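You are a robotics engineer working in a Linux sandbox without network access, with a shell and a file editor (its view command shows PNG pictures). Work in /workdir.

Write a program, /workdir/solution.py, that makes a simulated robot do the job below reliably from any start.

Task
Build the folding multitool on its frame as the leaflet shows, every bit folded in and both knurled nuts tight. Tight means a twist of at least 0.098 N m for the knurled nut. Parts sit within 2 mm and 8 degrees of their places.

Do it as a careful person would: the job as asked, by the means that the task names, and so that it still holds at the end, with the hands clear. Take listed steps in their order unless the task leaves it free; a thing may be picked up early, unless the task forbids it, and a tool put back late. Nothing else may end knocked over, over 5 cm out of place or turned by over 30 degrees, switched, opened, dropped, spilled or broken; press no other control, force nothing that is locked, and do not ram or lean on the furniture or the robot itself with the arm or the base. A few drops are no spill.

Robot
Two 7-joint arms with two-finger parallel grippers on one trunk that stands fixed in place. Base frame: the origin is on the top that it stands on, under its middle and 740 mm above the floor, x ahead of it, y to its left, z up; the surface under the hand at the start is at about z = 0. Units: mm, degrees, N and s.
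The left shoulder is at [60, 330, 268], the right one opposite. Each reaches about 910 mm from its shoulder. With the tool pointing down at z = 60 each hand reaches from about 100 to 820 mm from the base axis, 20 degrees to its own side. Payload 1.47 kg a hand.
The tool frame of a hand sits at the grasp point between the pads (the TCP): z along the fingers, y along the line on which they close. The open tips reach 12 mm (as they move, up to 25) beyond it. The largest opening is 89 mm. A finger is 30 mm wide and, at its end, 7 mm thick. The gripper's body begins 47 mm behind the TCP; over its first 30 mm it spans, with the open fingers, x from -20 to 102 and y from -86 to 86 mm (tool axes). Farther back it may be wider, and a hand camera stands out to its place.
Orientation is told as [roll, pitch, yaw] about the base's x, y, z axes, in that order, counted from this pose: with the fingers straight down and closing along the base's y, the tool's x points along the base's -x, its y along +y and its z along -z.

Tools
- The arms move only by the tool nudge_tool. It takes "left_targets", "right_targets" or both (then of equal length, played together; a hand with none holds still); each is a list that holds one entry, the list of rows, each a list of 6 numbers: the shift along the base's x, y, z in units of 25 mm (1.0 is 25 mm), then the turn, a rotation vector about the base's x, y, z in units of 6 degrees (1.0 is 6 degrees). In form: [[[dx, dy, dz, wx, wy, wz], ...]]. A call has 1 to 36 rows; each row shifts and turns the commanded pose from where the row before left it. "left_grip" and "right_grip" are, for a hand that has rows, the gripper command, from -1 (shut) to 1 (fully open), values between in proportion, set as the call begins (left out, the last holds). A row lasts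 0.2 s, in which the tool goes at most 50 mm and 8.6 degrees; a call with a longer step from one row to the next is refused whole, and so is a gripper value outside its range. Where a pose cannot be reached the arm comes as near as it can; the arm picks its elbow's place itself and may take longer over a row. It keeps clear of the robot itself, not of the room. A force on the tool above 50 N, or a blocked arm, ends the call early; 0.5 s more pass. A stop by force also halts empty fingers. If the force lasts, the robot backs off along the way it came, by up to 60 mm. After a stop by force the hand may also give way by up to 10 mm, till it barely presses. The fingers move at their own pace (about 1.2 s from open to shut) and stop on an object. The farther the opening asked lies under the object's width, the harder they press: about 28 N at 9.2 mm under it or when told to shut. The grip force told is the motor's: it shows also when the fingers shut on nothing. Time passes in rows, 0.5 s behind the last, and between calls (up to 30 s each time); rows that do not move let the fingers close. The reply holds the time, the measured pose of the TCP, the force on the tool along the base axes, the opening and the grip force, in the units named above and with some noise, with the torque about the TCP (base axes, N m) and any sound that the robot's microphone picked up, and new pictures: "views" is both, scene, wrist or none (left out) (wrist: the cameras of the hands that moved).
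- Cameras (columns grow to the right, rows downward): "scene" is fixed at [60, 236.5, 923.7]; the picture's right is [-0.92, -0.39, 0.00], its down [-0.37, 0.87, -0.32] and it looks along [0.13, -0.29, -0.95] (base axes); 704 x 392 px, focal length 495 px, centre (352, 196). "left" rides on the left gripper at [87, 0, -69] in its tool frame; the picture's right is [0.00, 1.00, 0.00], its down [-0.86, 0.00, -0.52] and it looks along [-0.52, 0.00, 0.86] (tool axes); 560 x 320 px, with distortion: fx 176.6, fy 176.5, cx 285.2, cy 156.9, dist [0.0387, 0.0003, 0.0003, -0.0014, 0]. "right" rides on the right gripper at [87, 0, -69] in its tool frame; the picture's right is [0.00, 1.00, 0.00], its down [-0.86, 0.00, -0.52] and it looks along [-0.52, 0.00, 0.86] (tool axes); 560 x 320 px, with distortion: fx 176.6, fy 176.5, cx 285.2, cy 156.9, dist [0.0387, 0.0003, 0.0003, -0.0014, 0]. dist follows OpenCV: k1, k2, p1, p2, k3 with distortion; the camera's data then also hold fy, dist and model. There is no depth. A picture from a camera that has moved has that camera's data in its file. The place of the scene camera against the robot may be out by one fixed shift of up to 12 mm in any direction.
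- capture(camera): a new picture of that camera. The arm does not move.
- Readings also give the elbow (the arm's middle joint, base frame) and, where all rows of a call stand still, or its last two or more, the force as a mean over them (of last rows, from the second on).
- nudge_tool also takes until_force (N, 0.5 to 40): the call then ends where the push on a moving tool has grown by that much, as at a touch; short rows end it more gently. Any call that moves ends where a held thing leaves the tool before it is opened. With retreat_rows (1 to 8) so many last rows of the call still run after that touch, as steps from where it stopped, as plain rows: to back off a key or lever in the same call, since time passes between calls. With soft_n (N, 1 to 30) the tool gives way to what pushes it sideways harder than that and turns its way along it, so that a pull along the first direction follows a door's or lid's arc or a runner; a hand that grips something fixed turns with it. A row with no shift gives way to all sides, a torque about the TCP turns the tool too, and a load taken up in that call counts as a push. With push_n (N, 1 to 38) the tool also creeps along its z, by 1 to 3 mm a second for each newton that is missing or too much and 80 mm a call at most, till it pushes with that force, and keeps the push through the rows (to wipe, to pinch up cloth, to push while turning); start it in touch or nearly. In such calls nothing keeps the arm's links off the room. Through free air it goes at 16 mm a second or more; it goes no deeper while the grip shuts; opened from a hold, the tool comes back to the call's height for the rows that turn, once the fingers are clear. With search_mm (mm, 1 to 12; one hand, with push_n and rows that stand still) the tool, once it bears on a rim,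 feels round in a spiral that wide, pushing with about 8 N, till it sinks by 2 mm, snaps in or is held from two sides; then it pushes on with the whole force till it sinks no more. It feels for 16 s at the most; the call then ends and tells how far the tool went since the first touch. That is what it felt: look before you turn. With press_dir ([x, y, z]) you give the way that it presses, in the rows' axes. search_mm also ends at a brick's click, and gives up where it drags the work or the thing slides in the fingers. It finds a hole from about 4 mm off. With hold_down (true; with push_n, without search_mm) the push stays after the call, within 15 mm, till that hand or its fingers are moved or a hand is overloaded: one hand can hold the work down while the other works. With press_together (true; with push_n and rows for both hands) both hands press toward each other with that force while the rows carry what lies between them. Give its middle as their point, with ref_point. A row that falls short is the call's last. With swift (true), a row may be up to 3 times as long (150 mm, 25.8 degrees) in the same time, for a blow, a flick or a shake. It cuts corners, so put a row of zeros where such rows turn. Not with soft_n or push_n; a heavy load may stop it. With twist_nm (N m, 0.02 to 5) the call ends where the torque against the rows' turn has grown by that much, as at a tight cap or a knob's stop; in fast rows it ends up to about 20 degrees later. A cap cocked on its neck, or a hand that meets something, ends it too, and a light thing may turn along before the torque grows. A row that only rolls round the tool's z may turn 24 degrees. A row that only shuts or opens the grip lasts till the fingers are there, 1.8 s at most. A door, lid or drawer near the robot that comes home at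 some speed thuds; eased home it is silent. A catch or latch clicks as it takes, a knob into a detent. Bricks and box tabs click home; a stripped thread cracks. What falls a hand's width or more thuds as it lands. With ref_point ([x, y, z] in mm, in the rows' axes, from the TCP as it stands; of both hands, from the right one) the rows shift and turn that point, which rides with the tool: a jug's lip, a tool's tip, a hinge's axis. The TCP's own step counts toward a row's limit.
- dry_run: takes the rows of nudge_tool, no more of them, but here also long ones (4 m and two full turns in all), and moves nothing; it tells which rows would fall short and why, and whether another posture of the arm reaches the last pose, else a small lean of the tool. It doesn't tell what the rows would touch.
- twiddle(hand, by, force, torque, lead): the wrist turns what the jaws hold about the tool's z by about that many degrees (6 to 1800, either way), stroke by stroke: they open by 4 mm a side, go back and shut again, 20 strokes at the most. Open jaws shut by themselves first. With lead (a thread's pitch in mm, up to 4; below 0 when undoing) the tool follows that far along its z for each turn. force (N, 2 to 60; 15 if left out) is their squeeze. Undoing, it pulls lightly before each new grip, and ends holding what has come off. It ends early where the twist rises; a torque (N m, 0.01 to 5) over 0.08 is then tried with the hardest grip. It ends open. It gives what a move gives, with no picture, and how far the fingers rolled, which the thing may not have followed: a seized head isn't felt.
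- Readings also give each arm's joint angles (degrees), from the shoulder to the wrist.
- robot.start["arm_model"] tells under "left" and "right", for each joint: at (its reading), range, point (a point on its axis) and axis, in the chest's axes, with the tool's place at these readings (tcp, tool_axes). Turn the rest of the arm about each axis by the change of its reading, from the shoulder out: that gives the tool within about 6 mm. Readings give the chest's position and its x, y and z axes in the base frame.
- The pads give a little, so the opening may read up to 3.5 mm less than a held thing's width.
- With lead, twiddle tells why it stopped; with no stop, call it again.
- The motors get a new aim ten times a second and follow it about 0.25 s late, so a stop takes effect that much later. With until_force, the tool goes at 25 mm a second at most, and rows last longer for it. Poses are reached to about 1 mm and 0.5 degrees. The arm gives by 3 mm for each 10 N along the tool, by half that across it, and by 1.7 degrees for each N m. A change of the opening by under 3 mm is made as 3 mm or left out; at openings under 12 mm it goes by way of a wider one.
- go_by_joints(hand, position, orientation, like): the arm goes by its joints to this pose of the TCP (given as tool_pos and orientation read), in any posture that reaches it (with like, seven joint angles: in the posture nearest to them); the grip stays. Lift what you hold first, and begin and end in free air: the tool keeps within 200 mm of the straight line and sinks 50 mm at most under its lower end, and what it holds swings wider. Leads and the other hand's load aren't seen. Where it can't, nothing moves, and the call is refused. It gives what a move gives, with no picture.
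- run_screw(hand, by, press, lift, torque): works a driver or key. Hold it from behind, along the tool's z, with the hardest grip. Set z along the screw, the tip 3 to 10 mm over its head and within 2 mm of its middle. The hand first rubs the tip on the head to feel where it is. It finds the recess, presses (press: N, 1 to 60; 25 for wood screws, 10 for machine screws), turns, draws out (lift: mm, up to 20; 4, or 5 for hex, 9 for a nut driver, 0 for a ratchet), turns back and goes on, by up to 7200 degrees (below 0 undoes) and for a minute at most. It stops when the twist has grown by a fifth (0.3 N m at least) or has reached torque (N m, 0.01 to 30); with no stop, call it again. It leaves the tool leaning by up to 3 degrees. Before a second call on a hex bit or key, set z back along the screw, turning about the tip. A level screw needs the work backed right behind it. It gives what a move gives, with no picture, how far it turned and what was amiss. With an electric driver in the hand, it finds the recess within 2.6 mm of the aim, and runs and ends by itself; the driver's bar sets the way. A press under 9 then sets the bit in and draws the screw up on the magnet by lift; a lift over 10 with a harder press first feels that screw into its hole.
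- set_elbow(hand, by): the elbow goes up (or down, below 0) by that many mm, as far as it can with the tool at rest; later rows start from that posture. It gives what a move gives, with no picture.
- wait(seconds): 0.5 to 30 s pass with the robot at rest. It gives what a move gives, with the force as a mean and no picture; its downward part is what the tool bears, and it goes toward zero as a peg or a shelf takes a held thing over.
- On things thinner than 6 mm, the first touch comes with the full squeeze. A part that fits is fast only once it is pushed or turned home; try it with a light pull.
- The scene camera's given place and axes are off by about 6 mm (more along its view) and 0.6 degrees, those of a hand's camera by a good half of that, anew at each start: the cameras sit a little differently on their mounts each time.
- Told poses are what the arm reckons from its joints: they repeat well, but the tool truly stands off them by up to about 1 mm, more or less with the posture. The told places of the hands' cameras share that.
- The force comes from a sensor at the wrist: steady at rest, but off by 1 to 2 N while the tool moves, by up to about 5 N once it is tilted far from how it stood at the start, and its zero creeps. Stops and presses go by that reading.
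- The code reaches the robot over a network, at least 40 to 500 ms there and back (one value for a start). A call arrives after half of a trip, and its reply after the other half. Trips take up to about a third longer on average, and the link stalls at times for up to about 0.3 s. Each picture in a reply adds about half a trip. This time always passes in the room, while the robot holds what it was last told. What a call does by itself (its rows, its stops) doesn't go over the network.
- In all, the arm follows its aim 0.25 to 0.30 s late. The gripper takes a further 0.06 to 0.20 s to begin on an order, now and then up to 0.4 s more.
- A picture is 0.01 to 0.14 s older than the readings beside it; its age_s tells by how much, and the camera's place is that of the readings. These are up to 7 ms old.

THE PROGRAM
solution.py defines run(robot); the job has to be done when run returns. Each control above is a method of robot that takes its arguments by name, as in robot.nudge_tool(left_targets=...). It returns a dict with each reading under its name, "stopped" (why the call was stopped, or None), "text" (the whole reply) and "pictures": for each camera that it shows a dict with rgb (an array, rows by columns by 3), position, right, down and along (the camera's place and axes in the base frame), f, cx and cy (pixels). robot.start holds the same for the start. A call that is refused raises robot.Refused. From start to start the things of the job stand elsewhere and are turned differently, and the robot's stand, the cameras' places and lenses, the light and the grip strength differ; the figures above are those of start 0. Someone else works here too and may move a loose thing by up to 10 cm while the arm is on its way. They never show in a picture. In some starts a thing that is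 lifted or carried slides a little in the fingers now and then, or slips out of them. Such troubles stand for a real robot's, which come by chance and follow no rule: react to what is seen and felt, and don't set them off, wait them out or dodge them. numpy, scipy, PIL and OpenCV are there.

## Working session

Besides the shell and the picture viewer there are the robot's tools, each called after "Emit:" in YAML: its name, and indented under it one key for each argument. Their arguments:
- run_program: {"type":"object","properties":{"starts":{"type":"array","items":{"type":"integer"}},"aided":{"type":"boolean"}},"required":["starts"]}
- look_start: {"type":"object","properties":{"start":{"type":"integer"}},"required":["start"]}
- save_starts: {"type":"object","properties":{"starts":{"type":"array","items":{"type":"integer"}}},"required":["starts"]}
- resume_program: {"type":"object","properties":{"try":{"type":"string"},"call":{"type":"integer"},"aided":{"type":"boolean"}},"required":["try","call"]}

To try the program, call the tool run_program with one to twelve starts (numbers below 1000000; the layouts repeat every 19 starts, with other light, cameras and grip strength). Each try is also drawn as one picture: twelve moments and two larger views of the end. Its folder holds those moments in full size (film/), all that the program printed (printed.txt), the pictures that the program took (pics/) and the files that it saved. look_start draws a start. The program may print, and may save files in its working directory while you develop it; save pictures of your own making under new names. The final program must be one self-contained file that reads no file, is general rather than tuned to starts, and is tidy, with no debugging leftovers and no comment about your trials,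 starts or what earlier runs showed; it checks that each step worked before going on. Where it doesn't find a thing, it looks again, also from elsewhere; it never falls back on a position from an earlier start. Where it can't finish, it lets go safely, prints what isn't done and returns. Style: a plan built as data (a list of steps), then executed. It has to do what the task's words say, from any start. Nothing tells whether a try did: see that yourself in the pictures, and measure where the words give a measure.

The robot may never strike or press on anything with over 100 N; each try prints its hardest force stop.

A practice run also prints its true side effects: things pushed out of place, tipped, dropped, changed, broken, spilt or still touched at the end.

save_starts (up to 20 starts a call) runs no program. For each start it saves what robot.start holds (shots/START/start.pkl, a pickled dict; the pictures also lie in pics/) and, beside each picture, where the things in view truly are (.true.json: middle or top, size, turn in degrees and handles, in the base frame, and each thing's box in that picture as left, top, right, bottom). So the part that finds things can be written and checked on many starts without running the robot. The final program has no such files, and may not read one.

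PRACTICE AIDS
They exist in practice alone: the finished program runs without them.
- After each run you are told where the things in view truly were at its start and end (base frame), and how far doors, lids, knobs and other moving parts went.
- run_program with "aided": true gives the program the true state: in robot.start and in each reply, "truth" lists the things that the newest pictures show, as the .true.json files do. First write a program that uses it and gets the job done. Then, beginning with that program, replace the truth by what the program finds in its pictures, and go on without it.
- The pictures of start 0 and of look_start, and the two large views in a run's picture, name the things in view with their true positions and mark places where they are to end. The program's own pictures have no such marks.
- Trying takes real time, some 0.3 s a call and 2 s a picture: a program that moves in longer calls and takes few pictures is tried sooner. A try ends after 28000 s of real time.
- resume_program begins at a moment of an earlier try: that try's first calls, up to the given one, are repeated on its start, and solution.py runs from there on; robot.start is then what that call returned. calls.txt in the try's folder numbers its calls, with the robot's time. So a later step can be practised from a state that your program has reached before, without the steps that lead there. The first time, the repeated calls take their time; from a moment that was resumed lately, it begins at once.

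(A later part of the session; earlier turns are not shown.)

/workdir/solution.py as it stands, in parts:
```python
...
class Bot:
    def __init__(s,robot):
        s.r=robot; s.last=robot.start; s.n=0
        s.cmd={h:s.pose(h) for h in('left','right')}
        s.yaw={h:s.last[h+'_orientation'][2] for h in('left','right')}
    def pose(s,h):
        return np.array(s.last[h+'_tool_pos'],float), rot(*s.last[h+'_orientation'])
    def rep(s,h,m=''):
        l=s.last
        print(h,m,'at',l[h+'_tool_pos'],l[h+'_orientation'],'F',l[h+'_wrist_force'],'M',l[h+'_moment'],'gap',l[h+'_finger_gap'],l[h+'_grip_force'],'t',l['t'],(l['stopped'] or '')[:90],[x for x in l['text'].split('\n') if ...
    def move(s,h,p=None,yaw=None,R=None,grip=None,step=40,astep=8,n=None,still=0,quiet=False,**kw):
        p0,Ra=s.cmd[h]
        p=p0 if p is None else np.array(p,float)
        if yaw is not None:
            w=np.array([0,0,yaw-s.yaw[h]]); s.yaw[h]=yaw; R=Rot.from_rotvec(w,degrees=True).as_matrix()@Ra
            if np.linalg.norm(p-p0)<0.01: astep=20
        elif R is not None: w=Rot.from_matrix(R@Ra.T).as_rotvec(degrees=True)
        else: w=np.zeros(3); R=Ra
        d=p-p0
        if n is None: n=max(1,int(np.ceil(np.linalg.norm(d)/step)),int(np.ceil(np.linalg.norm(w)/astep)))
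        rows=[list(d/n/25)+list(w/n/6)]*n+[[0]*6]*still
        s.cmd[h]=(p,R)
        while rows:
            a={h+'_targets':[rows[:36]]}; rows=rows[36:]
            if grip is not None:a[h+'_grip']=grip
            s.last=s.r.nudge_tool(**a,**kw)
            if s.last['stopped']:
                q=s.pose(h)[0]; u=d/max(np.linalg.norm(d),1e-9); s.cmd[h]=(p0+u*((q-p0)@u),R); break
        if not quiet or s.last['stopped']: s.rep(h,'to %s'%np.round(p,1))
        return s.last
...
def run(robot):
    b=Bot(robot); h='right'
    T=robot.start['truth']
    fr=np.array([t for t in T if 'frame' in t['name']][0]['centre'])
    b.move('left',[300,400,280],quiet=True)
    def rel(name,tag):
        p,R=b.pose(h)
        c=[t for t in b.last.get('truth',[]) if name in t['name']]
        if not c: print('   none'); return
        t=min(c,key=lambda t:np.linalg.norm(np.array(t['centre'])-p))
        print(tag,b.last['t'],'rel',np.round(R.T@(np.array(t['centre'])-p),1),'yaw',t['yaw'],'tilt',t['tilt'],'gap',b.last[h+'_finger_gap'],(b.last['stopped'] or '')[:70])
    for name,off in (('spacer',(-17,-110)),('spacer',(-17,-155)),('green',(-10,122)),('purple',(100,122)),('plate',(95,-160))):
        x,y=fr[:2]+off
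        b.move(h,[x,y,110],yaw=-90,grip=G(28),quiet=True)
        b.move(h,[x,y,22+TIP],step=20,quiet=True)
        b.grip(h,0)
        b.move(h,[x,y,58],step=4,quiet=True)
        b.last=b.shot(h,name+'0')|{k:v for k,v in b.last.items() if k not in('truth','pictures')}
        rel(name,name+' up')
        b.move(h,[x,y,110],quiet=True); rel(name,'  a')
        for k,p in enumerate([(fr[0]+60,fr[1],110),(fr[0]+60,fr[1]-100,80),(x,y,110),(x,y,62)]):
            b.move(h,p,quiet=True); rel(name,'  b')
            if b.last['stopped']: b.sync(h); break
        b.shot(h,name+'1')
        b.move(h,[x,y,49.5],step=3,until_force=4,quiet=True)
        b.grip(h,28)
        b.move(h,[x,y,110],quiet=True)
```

View /workdir/v/a.png

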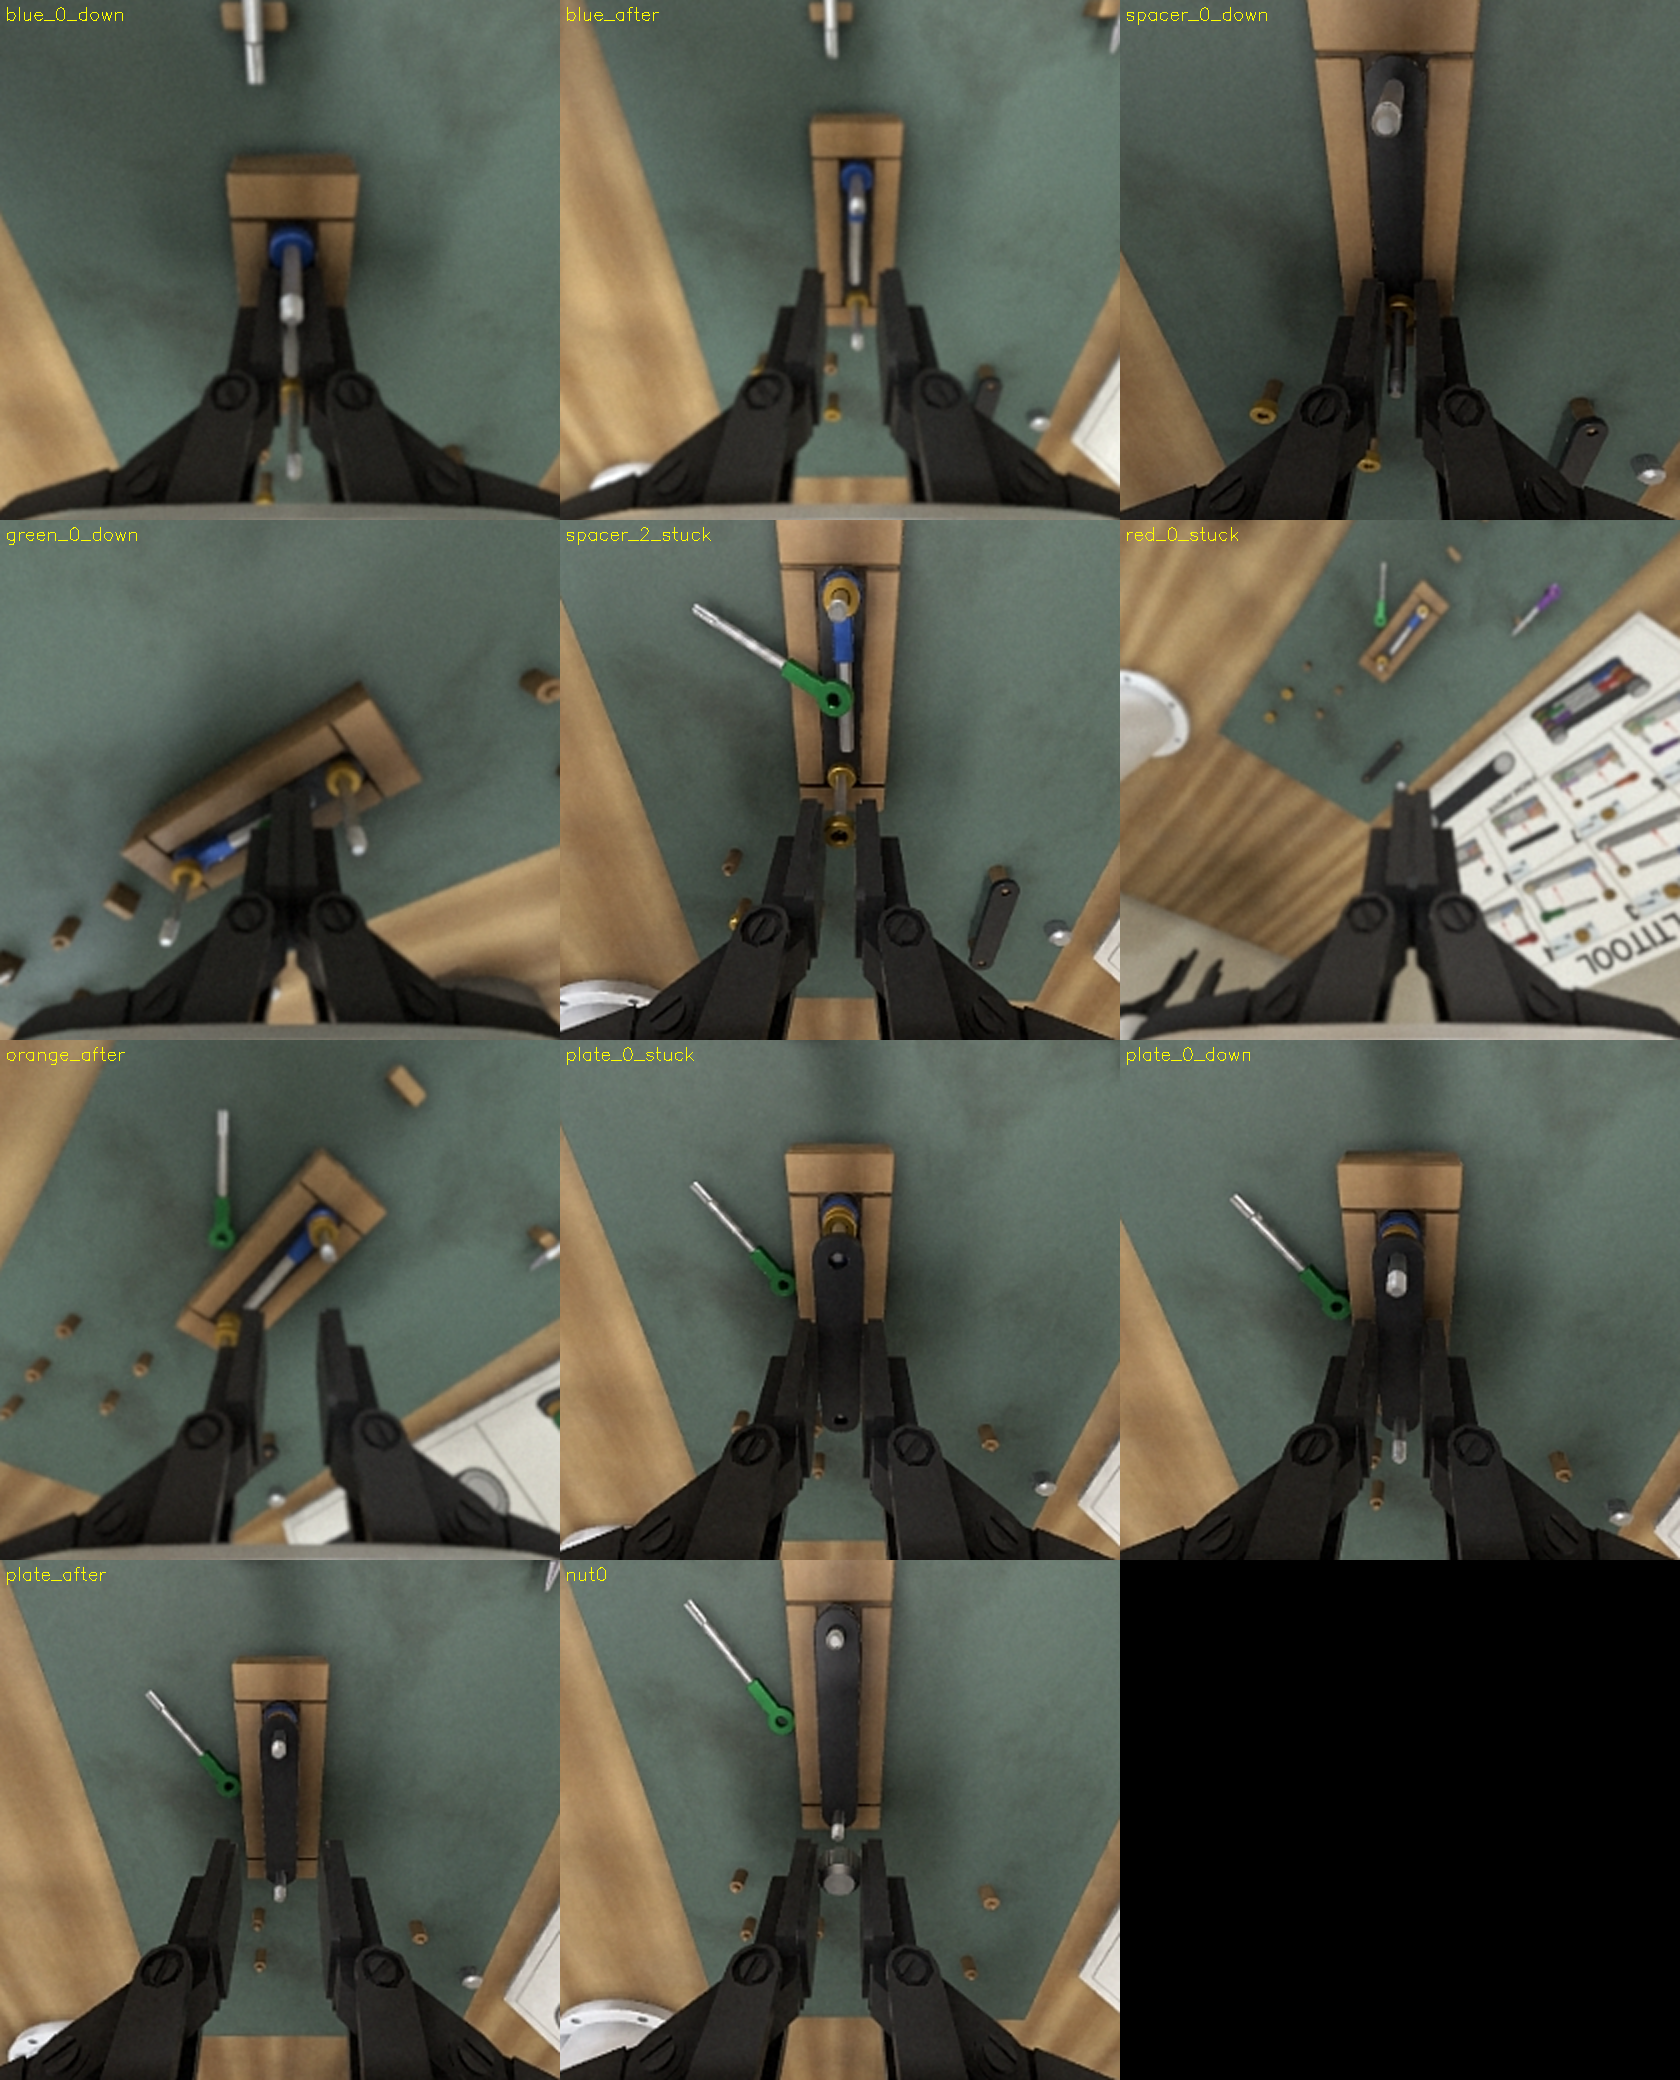

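```bash
mkdir -p /workdir/src; cd /workdir; cat > dev/arm0.py <<'E'
import cv2
import numpy as np
import pickle
from scipy.spatial.transform import Rotation

TIP = 25.2
DOWN = np.diag([-1.0, 1.0, -1.0])
UP = np.array([0.0, 0.0, 1.0])

def turn(vector):
    return Rotation.from_rotvec(np.asarray(vector, float), degrees=True).as_matrix()
def rotvec(matrix):
    return Rotation.from_matrix(matrix).as_rotvec(degrees=True)
def wrap(angle, period=360.0):
    return (angle + period / 2) % period - period / 2
def heading(yaw):
    return np.array([np.cos(np.radians(yaw)), np.sin(np.radians(yaw)), 0.0])

class Pose:
    def __init__(self, tip, yaw, lean=(0.0, 0.0, 0.0)):
        self.tip, self.yaw, self.lean = np.array(tip, float), float(yaw), np.array(lean, float)
        self.axes = turn(self.lean) @ turn(UP * self.yaw) @ DOWN
        self.tcp = self.tip - TIP * self.axes[:, 2]
    def shifted(self, by): return Pose(self.tip + by, self.yaw, self.lean)
    def at_height(self, z): return self.shifted(UP * (z - self.tip[2]))
    def toward(self, other, share):
        return Pose(*(a + (b - a) * share for a, b in ((self.tip, other.tip), (self.yaw, other.yaw), (self.lean, other.lean))))
    def to_base(self, point): return self.tip + np.asarray(point) @ self.axes.T
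    def to_hand(self, point): return (np.asarray(point) - self.tip) @ self.axes

def rows_through(poses, step, swing):
    rows = []
    for a, b in zip(poses, poses[1:]):
        angle = abs(b.yaw - a.yaw) + np.linalg.norm(b.lean - a.lean)
        count = int(max(1, np.ceil(np.linalg.norm(b.tip - a.tip) / step), np.ceil(angle / swing)))
        way = [a.toward(b, i / count) for i in range(count + 1)]
        rows += [[*map(float, (q.tcp - p.tcp) / 25), *map(float, rotvec(q.axes @ p.axes.T) / 6)] for p, q in zip(way, way[1:])]
    return rows

class Hand:
    def __init__(self, robot, name):
        self.robot, self.name, self.side = robot, name, 1 if name == 'left' else -1
        self.pose = Pose([0,0,0], 0)
        self.read(robot.start)
    def read(self, reply, yaw=None):
        self.reply = reply
        axes = Rotation.from_euler('xyz', reply[self.name + '_orientation'], degrees=True).as_matrix()
        normal = np.cross(UP, axes[:, 2]); size = np.linalg.norm(normal)
        lean = normal / max(size, 1e-9) * np.degrees(np.arctan2(size, axes[2, 2]))
        near = self.pose.yaw if yaw is None else yaw
        yaw = near + wrap(rotvec(turn(-lean) @ axes)[2] - near)
        self.pose = Pose(np.array(reply[self.name + '_tool_pos']) - TIP * axes[:, 2], yaw, lean)
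        self.gap = reply[self.name + '_finger_gap']
        self.force = np.array(reply[self.name + '_wrist_force'])
        return reply.get('stopped')
    def move(self, *poses, step=40.0, swing=8.0, gap=None, still=0, **options):
        rows = rows_through([self.pose, *poses], step, swing) + [[0.0] * 6] * still
        if gap is not None:
            options[self.name + '_grip'] = float(np.clip((gap + 0.6) / 45 - 1, -1, 1))
        for i in range(0, len(rows), 20):
            part = rows[i:i + 20]
            yaw = self.pose.yaw + 6 * sum(row[5] for row in part)
            stopped = self.read(self.robot.nudge_tool(**{self.name + '_targets': [part]}, **options), yaw)
            if stopped: return stopped
    def grip(self, gap): return self.move(gap=gap, still=1)
    def can(self, *poses):
        t = self.robot.dry_run(**{self.name + '_targets': [rows_through([self.pose, *poses], 400, 90)]})['text']
        return t
    def settle(self, pose, point=(0,0,0), tol=0.25):
        goal = pose.to_base(point)
        self.move(pose.shifted(UP*2))
        for i in range(5):
            miss = goal - self.pose.to_base(point)
            if np.hypot(*miss[:2]) < tol: break
            rise = -1.0 if miss[2] < -0.5 else 1.0
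            self.move(self.pose.shifted([0.7 * miss[0], 0.7 * miss[1], rise]))
        return i
    def rep(s,m=''):
        l=s.reply;h=s.name
        print(h,m,'tip',np.round(s.pose.tip,1),'yaw %.1f'%s.pose.yaw,np.round(s.pose.lean[:2],1),'F',l[h+'_wrist_force'],'M',l[h+'_moment'],'gap',s.gap,l[h+'_grip_force'],'t',l['t'],'J',np.round(l[h+'_joint angles']).astype(int),(l.get('stopped') or '')[:70],[x for x in l['text'].split('\n') if 'sound' in x or 'hear' in x],file=LOG,flush=True)
    def shot(s,name,**extra):
        r=s.robot.capture(camera=s.name); r['state']={k:v for k,v in s.reply.items() if k!='pictures'}; r.update(extra)
        pickle.dump(r,open(name+'.pkl','wb')); return r
LOG=open('log.txt','w')
def tr(reply,name): return [t for t in reply.get('truth',[]) if name in t['name']]
E
cat > dev/exp1.py <<'E'
def park(h):
    h.move(h.pose.at_height(max(h.pose.tip[2],85)),Pose([330,h.side*480,150],h.side*135)); h.rep('park')
def over(xy,yaw,z=76): return Pose([*(np.array(xy)+87*heading(yaw)[:2]),z],yaw)
def pick(h,xy,yaw,z,gap,name,key):
    h.move(h.pose.at_height(max(h.pose.tip[2],76)),over(key,yaw),gap=gap,still=1); h.rep('look '+name); h.shot(name+'_above')
    h.move(Pose([*xy,76],yaw))
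    n=h.settle(Pose([*xy,z+8],yaw))
    h.move(h.pose.at_height(z),step=3,until_force=6); h.grip(0); h.rep('grasp %d'%n); h.shot(name+'_grasp')
    h.move(h.pose.shifted(UP*8),step=4); h.move(h.pose.at_height(72))
def place(h,F,xy,yaw,z,gap,name,point=(0,0,0),nut=False):
    h.move(over(F,yaw,72),step=25,still=1); h.rep('stage'); h.shot(name+'_stage')
    h.move(Pose([*xy,70],yaw),step=25)
    n=h.settle(Pose([*xy,66],yaw),point); h.rep('settled %d'%n)
    if nut: return
    st=h.move(h.pose.at_height(55),step=1,until_force=8); h.rep('enter')
    if st:
        h.shot(name+'_stuck')
        h.move(still=3,push_n=5,search_mm=3); h.rep('search')
    h.move(h.pose.at_height(z),step=3,until_force=8); h.rep('down')
    h.grip(gap); h.move(h.pose.at_height(76),over(F,yaw),still=1); r=h.shot(name+'_after')
    print(name,[(t['centre'],t['yaw'],t['tilt']) for t in tr(r,name.split('_')[0])],file=LOG)
def run(robot):
    L,R=Hand(robot,'left'),Hand(robot,'right')
    F=np.array(tr(robot.start,'frame')[0]['centre'][:2]); nuts=[t['centre'] for t in tr(robot.start,'nut')]
    print(F,nuts)
    park(R)
    for h in (L,R):
        for i,(yaw,z,d) in enumerate([(90,76,87),(180,76,87),(270,76,87),(270,150,30),(180,150,30),(90,150,30),(0,150,30),(0,76,87)]):
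            yaw*=h.side
            h.move(Pose([*(F+d*heading(yaw)[:2]),z],yaw),gap=40,still=1); h.rep('cal'); h.shot('cal_%s%d'%(h.name,i))
        h.move(Pose([F[0]+70,F[1]-20,76],90*h.side),Pose([F[0]+70,F[1]-20,15],90*h.side),gap=20)
        h.move(h.pose.at_height(4),step=1,until_force=4); h.rep('touch')
        park(h)
    eyes=dict(blue=(45,245),green=(-10,145),red=(-65,245),purple=(100,145),orange=(-10,245))
    sp=[(-17,-110),(-17,-155),(-65,-110),(-65,-155),(-65,-200)]
    for k,(n,e) in enumerate(eyes.items()):
        s=1 if k%2==0 else -1; z=29+5*k
        pick(L,F+e+[0,-23],270,20,22,n,F+e)
        place(L,F,F+[0,s*14],270 if s>0 else 90,z+0.3,18,n+'_0',(23,0,0)); park(L)
        pick(R,F+sp[k],-90,20,24,'spacer_%d'%k,F+sp[k])
        place(R,F,F+[0,-37*s],-90,z+0.3,22,'spacer_%d'%k)
        if k<4: park(R)
    pick(R,F+[95,-160],-90,19.5,30,'plate',F+[95,-160])
    place(R,F,F,-90,53,28,'plate_0')
    nut=max(nuts,key=lambda c:c[0])
    pick(R,nut[:2],-45,nut[2]-4,30,'nut',nut[:2])
    place(R,F,F+[0,-37],-90,0,0,'nut_0',nut=True)
    print('MARK')
E
cat dev/arm0.py dev/exp1.py > solution.py
```

```text
(no output)
```

Emit:
run_program:
  starts: [2,5,13,14]
  aided: true

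```text
start 2: the program ran to its end; ended at 488 s after 353 calls; force stops 0; side effects: tool nut is still touched; picture: runs/012_start2/film.png
truly, at the start (base frame, mm): blue hex bit middle [355.0, 263.0, 24.0], turned -90.0 degrees; green star bit middle [300.0, 163.0, 24.0], turned -90.0 degrees; red hex bit middle [245.0, 263.0, 24.0], turned -90.0 degrees; purple cross bit middle [410.0, 163.0, 24.0], turned -90.0 degrees; brass spacer middle [293.0, -65.0, 24.0], turned -90.0 degrees; orange hex bit middle [300.0, 263.0, 24.0], turned -90.0 degrees; brass spacer middle [293.0, -110.0, 24.0], turned -90.0 degrees; black side plate middle [405.0, -115.0, 23.0], turned -90.0 degrees; knurled nut middle [461.0, 45.0, 14.0], turned -85.0 degrees; knurled nut middle [205.0, -31.0, 14.0], turned 86.0 degrees; multitool leaflet middle [597.0, 56.0, 133.0], turned -90.0 degrees; multitool frame middle [310.0, 45.0, 45.0], turned -90.0 degrees; multitool job board middle [335.0, 45.0, 14.0], turned -90.0 degrees
truly, at the end (base frame, mm): blue hex bit middle [308.0, 55.0, 32.0], turned -94.0 degrees; green star bit middle [308.0, 35.0, 36.0], turned 94.0 degrees; red hex bit middle [308.0, 55.0, 42.0], turned -94.0 degrees; brass spacer middle [309.0, 8.0, 52.0], turned -85.0 degrees; purple cross bit middle [308.0, 34.0, 46.0], turned 94.0 degrees; orange hex bit middle [306.0, 55.0, 51.0], turned -98.0 degrees; black side plate middle [310.0, 45.0, 57.0], turned -90.0 degrees; knurled nut middle [310.0, 8.0, 71.0], turned -131.0 degrees; knurled nut middle [205.0, -31.0, 14.0], turned 86.0 degrees; multitool frame middle [310.0, 45.0, 45.0], turned -90.0 degrees; multitool job board middle [335.0, 45.0, 14.0], turned -90.0 degrees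; multitool leaflet middle [602.0, 57.0, 133.0], turned -90.0 degrees
[310.  45.] [[461.0, 45.0, 14.0], [205.0, -31.0, 14.0]]
MARK

start 5: the program ran to its end; ended at 571 s after 355 calls; force stops 0; side effects: none; picture: runs/012_start5/film.png
truly, at the start (base frame, mm): blue hex bit middle [355.0, 214.0, 24.0], turned -90.0 degrees; brass spacer middle [245.0, -115.0, 24.0], turned -90.0 degrees; green star bit middle [300.0, 114.0, 24.0], turned -90.0 degrees; brass spacer middle [245.0, -160.0, 24.0], turned -90.0 degrees; red hex bit middle [245.0, 214.0, 24.0], turned -90.0 degrees; brass spacer middle [245.0, -205.0, 24.0], turned -90.0 degrees; purple cross bit middle [410.0, 114.0, 24.0], turned -90.0 degrees; brass spacer middle [293.0, -115.0, 24.0], turned -90.0 degrees; orange hex bit middle [300.0, 214.0, 24.0], turned -90.0 degrees; brass spacer middle [293.0, -160.0, 24.0], turned -90.0 degrees; black side plate middle [405.0, -165.0, 23.0], turned -90.0 degrees; knurled nut middle [407.0, -216.0, 14.0], turned 17.0 degrees; knurled nut middle [201.0, 61.0, 14.0], turned -156.0 degrees; multitool frame middle [310.0, -5.0, 45.0], turned -90.0 degrees; multitool leaflet middle [610.0, 29.0, 133.0], turned -89.0 degrees; multitool job board middle [335.0, -5.0, 14.0], turned -90.0 degrees
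truly, at the end (base frame, mm): blue hex bit middle [307.0, 4.0, 32.0], turned -91.0 degrees; brass spacer middle [307.0, -43.0, 42.0], turned -84.0 degrees; green star bit middle [314.0, -18.0, 36.0], turned 74.0 degrees; red hex bit middle [309.0, 4.0, 42.0], turned -87.0 degrees; brass spacer middle [307.0, -43.0, 47.0], turned -89.0 degrees; purple cross bit middle [321.0, 90.0, 12.0], turned 114.0 degrees; orange hex bit middle [307.0, 4.0, 51.0], turned -90.0 degrees; black side plate middle [307.0, -6.0, 54.0], turned -91.0 degrees; knurled nut middle [375.0, -176.0, 14.0], turned 16.0 degrees; knurled nut middle [199.0, 61.0, 14.0], turned -157.0 degrees; multitool frame middle [307.0, -6.0, 45.0], turned -91.0 degrees; multitool job board middle [332.0, -7.0, 14.0], turned -91.0 degrees; multitool leaflet middle [610.0, 29.0, 133.0], turned -89.0 degrees
[310.  -5.] [[407.0, -216.0, 14.0], [201.0, 61.0, 14.0]]
MARK

start 13: the program ran to its end; ended at 595 s after 339 calls; force stops 0; side effects: tool nut is still touched; picture: runs/012_start13/film.png
truly, at the start (base frame, mm): blue hex bit middle [355.0, 314.0, 24.0], turned -90.0 degrees; brass spacer middle [245.0, -15.0, 24.0], turned -90.0 degrees; green star bit middle [300.0, 214.0, 24.0], turned -90.0 degrees; brass spacer middle [245.0, -60.0, 24.0], turned -90.0 degrees; red hex bit middle [245.0, 313.0, 24.0], turned -90.0 degrees; brass spacer middle [245.0, -105.0, 24.0], turned -90.0 degrees; purple cross bit middle [410.0, 214.0, 24.0], turned -90.0 degrees; brass spacer middle [293.0, -15.0, 24.0], turned -90.0 degrees; orange hex bit middle [300.0, 314.0, 24.0], turned -90.0 degrees; brass spacer middle [293.0, -60.0, 24.0], turned -90.0 degrees; black side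 plate middle [405.0, -65.0, 23.0], turned -90.0 degrees; knurled nut middle [442.0, -145.0, 14.0], turned -52.0 degrees; knurled nut middle [168.0, -220.0, 5.0], turned -157.0 degrees; multitool frame middle [310.0, 95.0, 45.0], turned -90.0 degrees; multitool leaflet middle [599.0, 99.0, 133.0], turned -89.0 degrees; multitool job board middle [335.0, 95.0, 14.0], turned -90.0 degrees
truly, at the end (base frame, mm): blue hex bit middle [310.0, 105.0, 32.0], turned -89.0 degrees; brass spacer middle [310.0, 58.0, 42.0], turned -90.0 degrees; green star bit middle [311.0, 85.0, 36.0], turned 90.0 degrees; red hex bit middle [310.0, 105.0, 42.0], turned -89.0 degrees; brass spacer middle [310.0, 58.0, 52.0], turned -89.0 degrees; purple cross bit middle [318.0, 83.0, 46.0], turned 73.0 degrees; orange hex bit middle [310.0, 105.0, 52.0], turned -89.0 degrees; black side plate middle [310.0, 95.0, 57.0], turned -90.0 degrees; knurled nut middle [310.0, 58.0, 72.0], turned -97.0 degrees; knurled nut middle [168.0, -220.0, 5.0], turned -157.0 degrees; multitool frame middle [310.0, 95.0, 45.0], turned -90.0 degrees; multitool job board middle [335.0, 95.0, 14.0], turned -90.0 degrees; multitool leaflet middle [599.0, 99.0, 133.0], turned -89.0 degrees
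[310.  95.] [[442.0, -145.0, 14.0], [168.0, -220.0, 5.0]]
MARK

start 14: the program ran to its end; ended at 492 s after 354 calls; force stops 0; side effects: tool nut is still touched; picture: runs/012_start14/film.png
truly, at the start (base frame, mm): blue hex bit middle [305.0, 164.0, 24.0], turned -90.0 degrees; brass spacer middle [195.0, -165.0, 24.0], turned -90.0 degrees; green star bit middle [250.0, 63.0, 24.0], turned -90.0 degrees; brass spacer middle [195.0, -210.0, 24.0], turned -90.0 degrees; red hex bit middle [195.0, 163.0, 24.0], turned -90.0 degrees; brass spacer middle [195.0, -255.0, 24.0], turned -90.0 degrees; purple cross bit middle [360.0, 64.0, 24.0], turned -90.0 degrees; brass spacer middle [243.0, -165.0, 24.0], turned -90.0 degrees; orange hex bit middle [250.0, 163.0, 24.0], turned -90.0 degrees; brass spacer middle [243.0, -210.0, 24.0], turned -90.0 degrees; black side plate middle [355.0, -215.0, 23.0], turned -90.0 degrees; knurled nut middle [293.0, -201.0, 14.0], turned 137.0 degrees; knurled nut middle [308.0, 23.0, 14.0], turned 18.0 degrees; multitool leaflet middle [546.0, -52.0, 133.0], turned -91.0 degrees; multitool frame middle [260.0, -55.0, 45.0], turned -90.0 degrees; multitool job board middle [285.0, -55.0, 14.0], turned -90.0 degrees
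truly, at the end (base frame, mm): blue hex bit middle [260.0, -44.0, 32.0], turned -89.0 degrees; green star bit middle [260.0, -65.0, 36.0], turned 90.0 degrees; red hex bit middle [260.0, -44.0, 42.0], turned -89.0 degrees; brass spacer middle [195.0, -255.0, 24.0], turned -90.0 degrees; purple cross bit middle [260.0, -65.0, 46.0], turned 90.0 degrees; orange hex bit middle [260.0, -44.0, 52.0], turned -90.0 degrees; black side plate middle [328.0, -194.0, 11.0], turned -90.0 degrees; knurled nut middle [293.0, -201.0, 14.0], turned 137.0 degrees; knurled nut middle [260.0, -92.0, 71.0], turned -25.0 degrees; multitool frame middle [260.0, -54.0, 45.0], turned -90.0 degrees; multitool job board middle [285.0, -55.0, 14.0], turned -90.0 degrees; multitool leaflet middle [546.0, -52.0, 133.0], turned -91.0 degrees
[260. -55.] [[293.0, -201.0, 14.0], [308.0, 23.0, 14.0]]
MARK
```

```bash
cd /workdir; cut -c1-200 runs/012_start2/log.txt | sed -e 's/ M \[[^]]*\]//' -e 's/the force on the tool changed.*/UF/' | head -75
```

```text
right park tip [ 329.3 -480.1  150.3] yaw -135.2 [0.2 0.1] F [0.1, -0.1, -0.1] gap 88.8 0.0 t 4.3 J [  5 -34 -32 152 -20  59 -57]  []
left cal tip [310.7 131.9  76.3] yaw 89.7 [0.3 0.1] F [0.0, -0.1, 0.0] gap 40.9 0.1 t 7.6 J [ 64 -18 -27 157 -13  41 -42]  []
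left cal tip [223.   45.6  76.7] yaw 180.2 [ 0.  -0.4] F [0.0, 0.0, 0.0] gap 40.9 0.0 t 11.0 J [ 58 -15   2 156   0  39  60]  []
left cal tip [310.5 -43.2  74.9] yaw 270.2 [0.1 0.1] F [0.0, 0.1, 0.0] gap 40.9 0.0 t 14.4 J [ 51   7   6 131  -1  42 147]  []
left cal tip [310.2  15.7 150.1] yaw 269.7 [0. 0.] F [0.1, -0.2, -0.2] gap 40.9 0.1 t 16.1 J [ 53  -9  -1 136   0  53 141]  []
left cal tip [279.4  44.3 149.8] yaw 180.1 [-0.2  0.4] F [0.0, 0.0, 0.0] gap 40.9 0.1 t 19.5 J [ 62 -18 -10 144  -3  54  55]  []
left cal tip [310.3  74.7 150. ] yaw 89.9 [-0.1 -0.1] F [-0.1, -0.2, 0.0] gap 40.9 0.0 t 22.9 J [ 72 -20 -25 144 -10  54 -36]  []
left cal tip [339.7  45.3 150.4] yaw 0.2 [0.2 0.1] F [0.1, 0.1, -0.2] gap 40.9 0.1 t 26.4 J [  89  -13  -42  136  -11   54 -126]  []
left cal tip [397.5  44.3  75.8] yaw -0.3 [-0.3  0. ] F [0.0, -0.1, -0.2] gap 40.9 0.0 t 28.0 J [  87    8  -47  133   10   42 -147]  []
left touch tip [379.4  24.9   9.3] yaw 89.9 [ 0.1 -0.1] F [-0.1, -0.3, 0.4] gap 20.7 0.2 t 34.2 J [ 92  22 -46 134  29  34 -67] stopped in row 10 (left hand): the force on the to
left park tip [330.2 479.8 150. ] yaw 135.1 [-0.1  0.1] F [-0.2, -0.3, 0.0] gap 20.7 0.0 t 38.5 J [ 37 -55 -57 149 -46  75 -35]  []
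right cal tip [309.4 -40.9  75.4] yaw -89.7 [-0.   0.1] F [0.0, 0.0, -0.1] gap 40.0 0.0 t 41.9 J [ 45  -4   4 145   1  39 -42]  []
right cal tip [223.6  44.3  76.2] yaw -180.0 [-0.4  0. ] F [0.0, -0.1, -0.1] gap 40.0 0.0 t 45.3 J [ 49   0  17 140   0  40  67]  []
right cal tip [310.1 132.3  76.1] yaw -270.1 [ 0.1 -0.2] F [-0.2, -0.3, -0.1] gap 40.0 0.1 t 48.8 J [ 57  20   4 114  -2  46 153]  []
right cal tip [310.   74.3 149.9] yaw -270.1 [ 0.1 -0.2] F [0.1, -0.2, -0.3] gap 40.0 0.0 t 50.4 J [ 55   4   4 121   0  55 149]  []
right cal tip [280.3  46.1 150.4] yaw -179.6 [-0.2 -0.3] F [0.0, 0.0, -0.1] gap 40.0 0.1 t 53.9 J [ 53  -3   7 129   0  54  59]  []
right cal tip [310.4  14.2 149.9] yaw -90.3 [-0.1 -0.2] F [-0.1, -0.1, -0.3] gap 40.0 0.0 t 57.3 J [ 51  -5   3 131   0  53 -36]  []
right cal tip [340.3  46.  150.2] yaw 0.2 [-0.1 -0.1] F [0.0, -0.1, -0.1] gap 40.0 0.1 t 60.7 J [  50    3    4  122    0   55 -126]  []
right cal tip [396.8  44.9  75.8] yaw 0.1 [-0.2 -0.1] F [0.0, -0.1, -0.2] gap 40.0 0.0 t 62.3 J [  51   16   -3  119    1   45 -133]  []
right touch tip [380.3  24.7   9.1] yaw -90.2 [-0.  -0.1] F [0.1, -0.2, 0.4] gap 19.9 0.0 t 68.6 J [ 61  20 -13 127   8  33 -48] stopped in row 10 (right hand): the force on the t
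right park tip [ 328.6 -480.4  150.5] yaw -135.0 [ 0.2 -0.1] F [0.0, 0.0, -0.3] gap 19.9 0.0 t 72.2 J [ 17 -39 -43 151 -29  63 -50]  []
left look blue tip [355.4 203.7  75.9] yaw 270.2 [0.1 0.1] F [-0.2, 0.0, -0.2] gap 20.7 0.0 t 77.5 J [ 38 -17 -15 157  -7  40 118]  []
left grasp 4 tip [354.6 267.   19.3] yaw 270.1 [ 0.  -0.4] F [-0.2, -0.2, 0.0] gap 6.7 27.3 t 88.3 J [ 34 -10 -24 163  -9  26 109]  []
left stage tip [310.6 -41.2  71.9] yaw 269.7 [0.  0.1] F [0.1, 0.2, -0.2] gap 6.7 28.3 t 95.1 J [ 53   7   3 132   0  41 146]  []
left settled 0 tip [309.9  58.9  68. ] yaw 270.2 [-0.   0.1] F [-0.1, -0.1, -0.3] gap 6.7 27.4 t 97.8 J [ 48  -6   0 148   0  38 138]  []
left enter tip [309.8  58.9  55.2] yaw 270.2 [-0.   0.1] F [0.2, -0.1, -0.3] gap 6.7 28.1 t 101.2 J [ 48  -4   0 149   0  35 138]  []
left down tip [309.8  58.7  29.2] yaw 270.2 [-0.   0.1] F [0.4, 0.1, -0.3] gap 6.7 27.6 t 103.7 J [ 47   1   0 150   0  30 138]  []
blue_0 [([310.0, 55.0, 32.0], -90.0, 0)]
left park tip [330.7 479.2 149.7] yaw 134.9 [0.1 0.3] F [0.2, 0.1, -0.3] gap 17.9 0.1 t 112.1 J [ 36 -54 -57 149 -45  74 -36]  []
right look spacer_0 tip [ 292.8 -150.5   74.9] yaw -90.0 [-0.1  0.1] F [0.1, 0.1, -0.2] gap 24.1 0.0 t 115.2 J [ 56 -23 -21 162 -12  41 -43]  []
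right grasp 4 tip [293.2 -64.9  19.6] yaw -89.9 [-0.1 -0.1] F [0.2, -0.1, -0.1] gap 12.0 27.5 t 126.9 J [ 64   0 -15 153   0  27 -41]  []
right stage tip [310.  -41.7  72.4] yaw -90.0 [0.4 0.2] F [-0.1, -0.1, -0.3] gap 12.0 28.0 t 130.5 J [ 63  -4 -14 146  -1  38 -40]  []
right settled 4 tip [310.4   8.3  65.8] yaw -90.0 [-0.1 -0. ] F [0.1, 0.0, -0.3] gap 12.0 27.9 t 136.9 J [ 65   4 -11 138   1  39 -37]  []
right enter tip [310.    8.2  54.4] yaw -90.0 [-0.2 -0. ] F [0.1, -0.1, -0.2] gap 12.0 28.1 t 139.8 J [ 64   5 -11 138   2  37 -38]  []
right down tip [310.4   8.3  29.1] yaw -90.0 [-0.1 -0. ] F [0.2, 0.1, -0.3] gap 12.0 27.5 t 142.3 J [ 64   9 -10 139   3  32 -39]  []
spacer_0 [([245.0, -65.0, 24.0], -90.0, 0), ([245.0, -110.0, 24.0], -90.0, 0), ([245.0, -155.0, 24.0], -90.0, 0), ([310.0, 8.0, 32.0], -90.0, 0), ([293.0, -110.0, 24.0], -90.0, 0)]
right park tip [ 328.8 -480.9  150.8] yaw -135.0 [-0.  -0.3] F [0.4, 0.1, -0.4] gap 22.7 0.1 t 148.8 J [ 20 -41 -46 151 -32  64 -48]  []
left look green tip [299.5 103.7  77.3] yaw 269.9 [-0.  -0.2] F [0.2, 0.0, -0.3] gap 22.1 0.1 t 154.3 J [ 41 -15   2 156   1  39 133]  []
left grasp 4 tip [299.6 166.9  20.1] yaw 269.8 [0.3 0.3] F [0.1, 0.1, 0.0] gap 6.7 27.2 t 164.8 J [ 36 -11  -2 165  -1  27 125]  []
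left stage tip [310.4 132.8  71.7] yaw 90.2 [ 0.3 -0.2] F [0.0, -0.1, -0.3] gap 6.7 27.4 t 174.1 J [ 70 -19 -33 157 -16  40 -39]  []
left settled 4 tip [309.2  30.9  67.3] yaw 89.8 [0.  0.2] F [-0.2, -0.1, -0.2] gap 6.7 28.4 t 181.2 J [ 78  -2 -28 144  -2  38 -39]  []
left enter tip [309.9  30.8  55.3] yaw 89.8 [0.1 0.2] F [0.2, -0.2, -0.3] gap 6.7 27.4 t 184.5 J [ 78   0 -28 144   0  36 -40]  []
left down tip [309.6  30.6  35.1] yaw 89.8 [0.  0.1] F [0.7, -0.4, -0.1] gap 6.7 28.2 t 186.7 J [ 78   4 -28 145   3  32 -42]  []
green_0 [([309.0, 34.0, 37.0], 90.0, 1)]
left park tip [330.7 479.6 150. ] yaw 134.7 [ 0.1 -0. ] F [0.1, 0.0, -0.1] gap 17.9 0.0 t 193.8 J [ 27 -45 -51 150 -37  67 -43]  []
right look spacer_1 tip [ 292.4 -195.8   75.1] yaw -90.1 [-0.1  0.1] F [0.0, -0.2, -0.2] gap 22.7 0.1 t 196.5 J [ 53 -31 -27 166 -20  44 -46]  []
right grasp 4 tip [ 292.6 -109.6   20.1] yaw -89.9 [0. 0.] F [0.2, -0.1, -0.2] gap 12.0 28.2 t 206.1 J [ 65  -6 -23 159  -6  26 -43]  []
right stage tip [309.4 -41.3  71.7] yaw -89.9 [0. 0.] F [0.2, -0.3, -0.3] gap 12.0 28.3 t 209.9 J [ 70  -4 -21 146  -3  38 -39]  []
right settled 4 tip [310.2  81.6  66.9] yaw -90.0 [0.1 0. ] F [0.1, 0.0, -0.4] gap 12.0 27.7 t 217.0 J [ 73  14 -15 125   5  42 -35]  []
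right enter tip [309.7  82.   54.8] yaw -90.0 [0. 0.] F [0.0, 0.1, -0.2] gap 12.0 28.2 t 220.1 J [ 76  15 -17 125   7  40 -36]  []
right down tip [309.8  81.5  34.5] yaw -90.0 [0. 0.] F [0.0, 0.2, -0.3] gap 12.0 27.7 t 222.2 J [ 75  18 -16 126   8  38 -37]  []
spacer_1 [([245.0, -65.0, 24.0], -90.0, 0), ([245.0, -110.0, 24.0], -90.0, 0), ([245.0, -155.0, 24.0], -90.0, 0), ([310.0, 82.0, 37.0], -90.0, 0)]
right park tip [ 330.7 -478.5  149.5] yaw -135.2 [-0.1  0.1] F [0.0, -0.1, -0.4] gap 22.7 0.1 t 229.7 J [ 24 -43 -48 151 -34  65 -45]  []
left look red tip [246.3 203.6  75.1] yaw 270.2 [ 0.2 -0.1] F [0.2, -0.1, 0.0] gap 22.1 0.0 t 235.2 J [ 24 -42  13 174  12  48 116]  []
left grasp 1 tip [245.7 267.1  20. ] yaw 270.1 [0.2 0.1] F [0.0, -0.2, -0.2] gap 6.7 28.1 t 241.5 J [ 42 -41 -39 181 -40  40 133]  []
left stage tip [310.  -41.4  71.5] yaw 269.7 [0.1 0.1] F [0.2, -0.2, -0.4] gap 6.7 27.8 t 247.4 J [ 77   8 -21 132   4  41 142]  []
left settled 2 tip [309.9  58.9  65.7] yaw 270.0 [0. 0.] F [0.2, -0.3, -0.3] gap 6.7 27.7 t 251.9 J [ 78  -6 -31 148  -5  37 141]  []
left enter tip [309.6  59.2  55.6] yaw 270.0 [0. 0.] F [0.1, -0.1, -0.4] gap 6.7 27.4 t 254.7 J [ 78  -4 -31 149  -4  35 140]  []
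left down tip [309.9  59.   38.7] yaw 270.0 [0. 0.] F [0.1, -0.2, -0.2] gap 6.7 28.3 t 256.6 J [ 78  -1 -31 149  -1  32 138]  []
red_0 [([310.0, 56.0, 42.0], -90.0, 1)]
left park tip [329.7 480.2 150.2] yaw 135.0 [0.1 0.1] F [0.1, -0.4, -0.1] gap 17.9 0.1 t 264.2 J [ 48 -72 -61 147 -56  90 -25]  []
right look spacer_2 tip [ 245.7 -153.    76. ] yaw -90.3 [-0.  -0.1] F [-0.1, -0.1, -0.4] gap 22.7 0.1 t 267.8 J [ 62 -34 -21 168 -17  45 -34]  []
right grasp 4 tip [244.7 -64.5  20.1] yaw -89.8 [-0.1  0.4] F [0.0, -0.2, -0.2] gap 12.0 27.6 t 277.6 J [ 72  -5 -18 158  -3  27 -33]  []
right stage tip [310.1 -41.7  72.1] yaw -89.9 [ 0.2 -0.1] F [0.0, -0.2, -0.4] gap 12.0 27.5 t 281.5 J [ 73  -4 -24 146  -3  38 -39]  []
right settled 4 tip [310.1   8.6  66.8] yaw -90.1 [ 0.2 -0. ] F [0.0, -0.1, -0.4] gap 12.0 27.7 t 288.1 J [ 74   4 -21 138   2  38 -38]  []
right enter tip [310.4   8.1  54.7] yaw -90.1 [ 0.2 -0. ] F [0.0, 0.1, -0.1] gap 12.0 27.7 t 291.2 J [ 74   5 -21 138   3  36 -39]  []
right down tip [310.    8.3  39.5] yaw -90.0 [0.2 0. ] F [0.0, -0.1, -0.2] gap 12.0 28.5 t 293.0 J [ 74   8 -20 139   5  34 -40]  []
spacer_2 [([310.0, 8.0, 42.0], -91.0, 0), ([245.0, -110.0, 24.0], -90.0, 0), ([245.0, -155.0, 24.0], -90.0, 0)]
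right park tip [ 330.1 -479.8  149.4] yaw -135.1 [-0.4 -0.1] F [0.0, -0.2, -0.2] gap 22.7 0.1 t 300.0 J [ 24 -43 -48 151 -35  65 -44]  []
left look purple tip [410.5 103.3  75. ] yaw 270.1 [0.2 0.3] F [0.1, -0.1, -0.1] gap 22.1 0.1 t 304.7 J [ 86   3 -53 138   4  41 120]  []
left grasp 0 tip [410.1 167.5  20.9] yaw 270.0 [0.3 0. ] F [0.2, -0.2, 0.0] gap 6.7 27.8 t 309.9 J [ 84   9 -57 146  15  30 104]  []
left stage tip [308.6 132.4  71.7] yaw 90.0 [ 0.5 -0. ] F [0.1, -0.1, -0.1] gap 6.7 27.9 t 318.3 J [107 -43 -71 154 -51  57 -13]  []
left settled 4 tip [309.6  31.1  66.8] yaw 89.5 [ 0.2 -0. ] F [0.2, -0.1, -0.3] gap 6.7 27.9 t 325.4 J [138 -31 -88 141 -43  50  -8]  []
left enter tip [310.3  31.   55.1] yaw 89.5 [ 0.2 -0. ] F [0.0, -0.3, -0.1] gap 6.7 28.3 t 328.4 J [140 -31 -91 142 -44  48  -8]  []
left down tip [310.4  30.7  44. ] yaw 89.6 [ 0.1 -0. ] F [0.2, -0.1, 1.0] gap 6.7 28.2 t 329.9 J [143 -31 -95 142 -46  46  -7]  []
```

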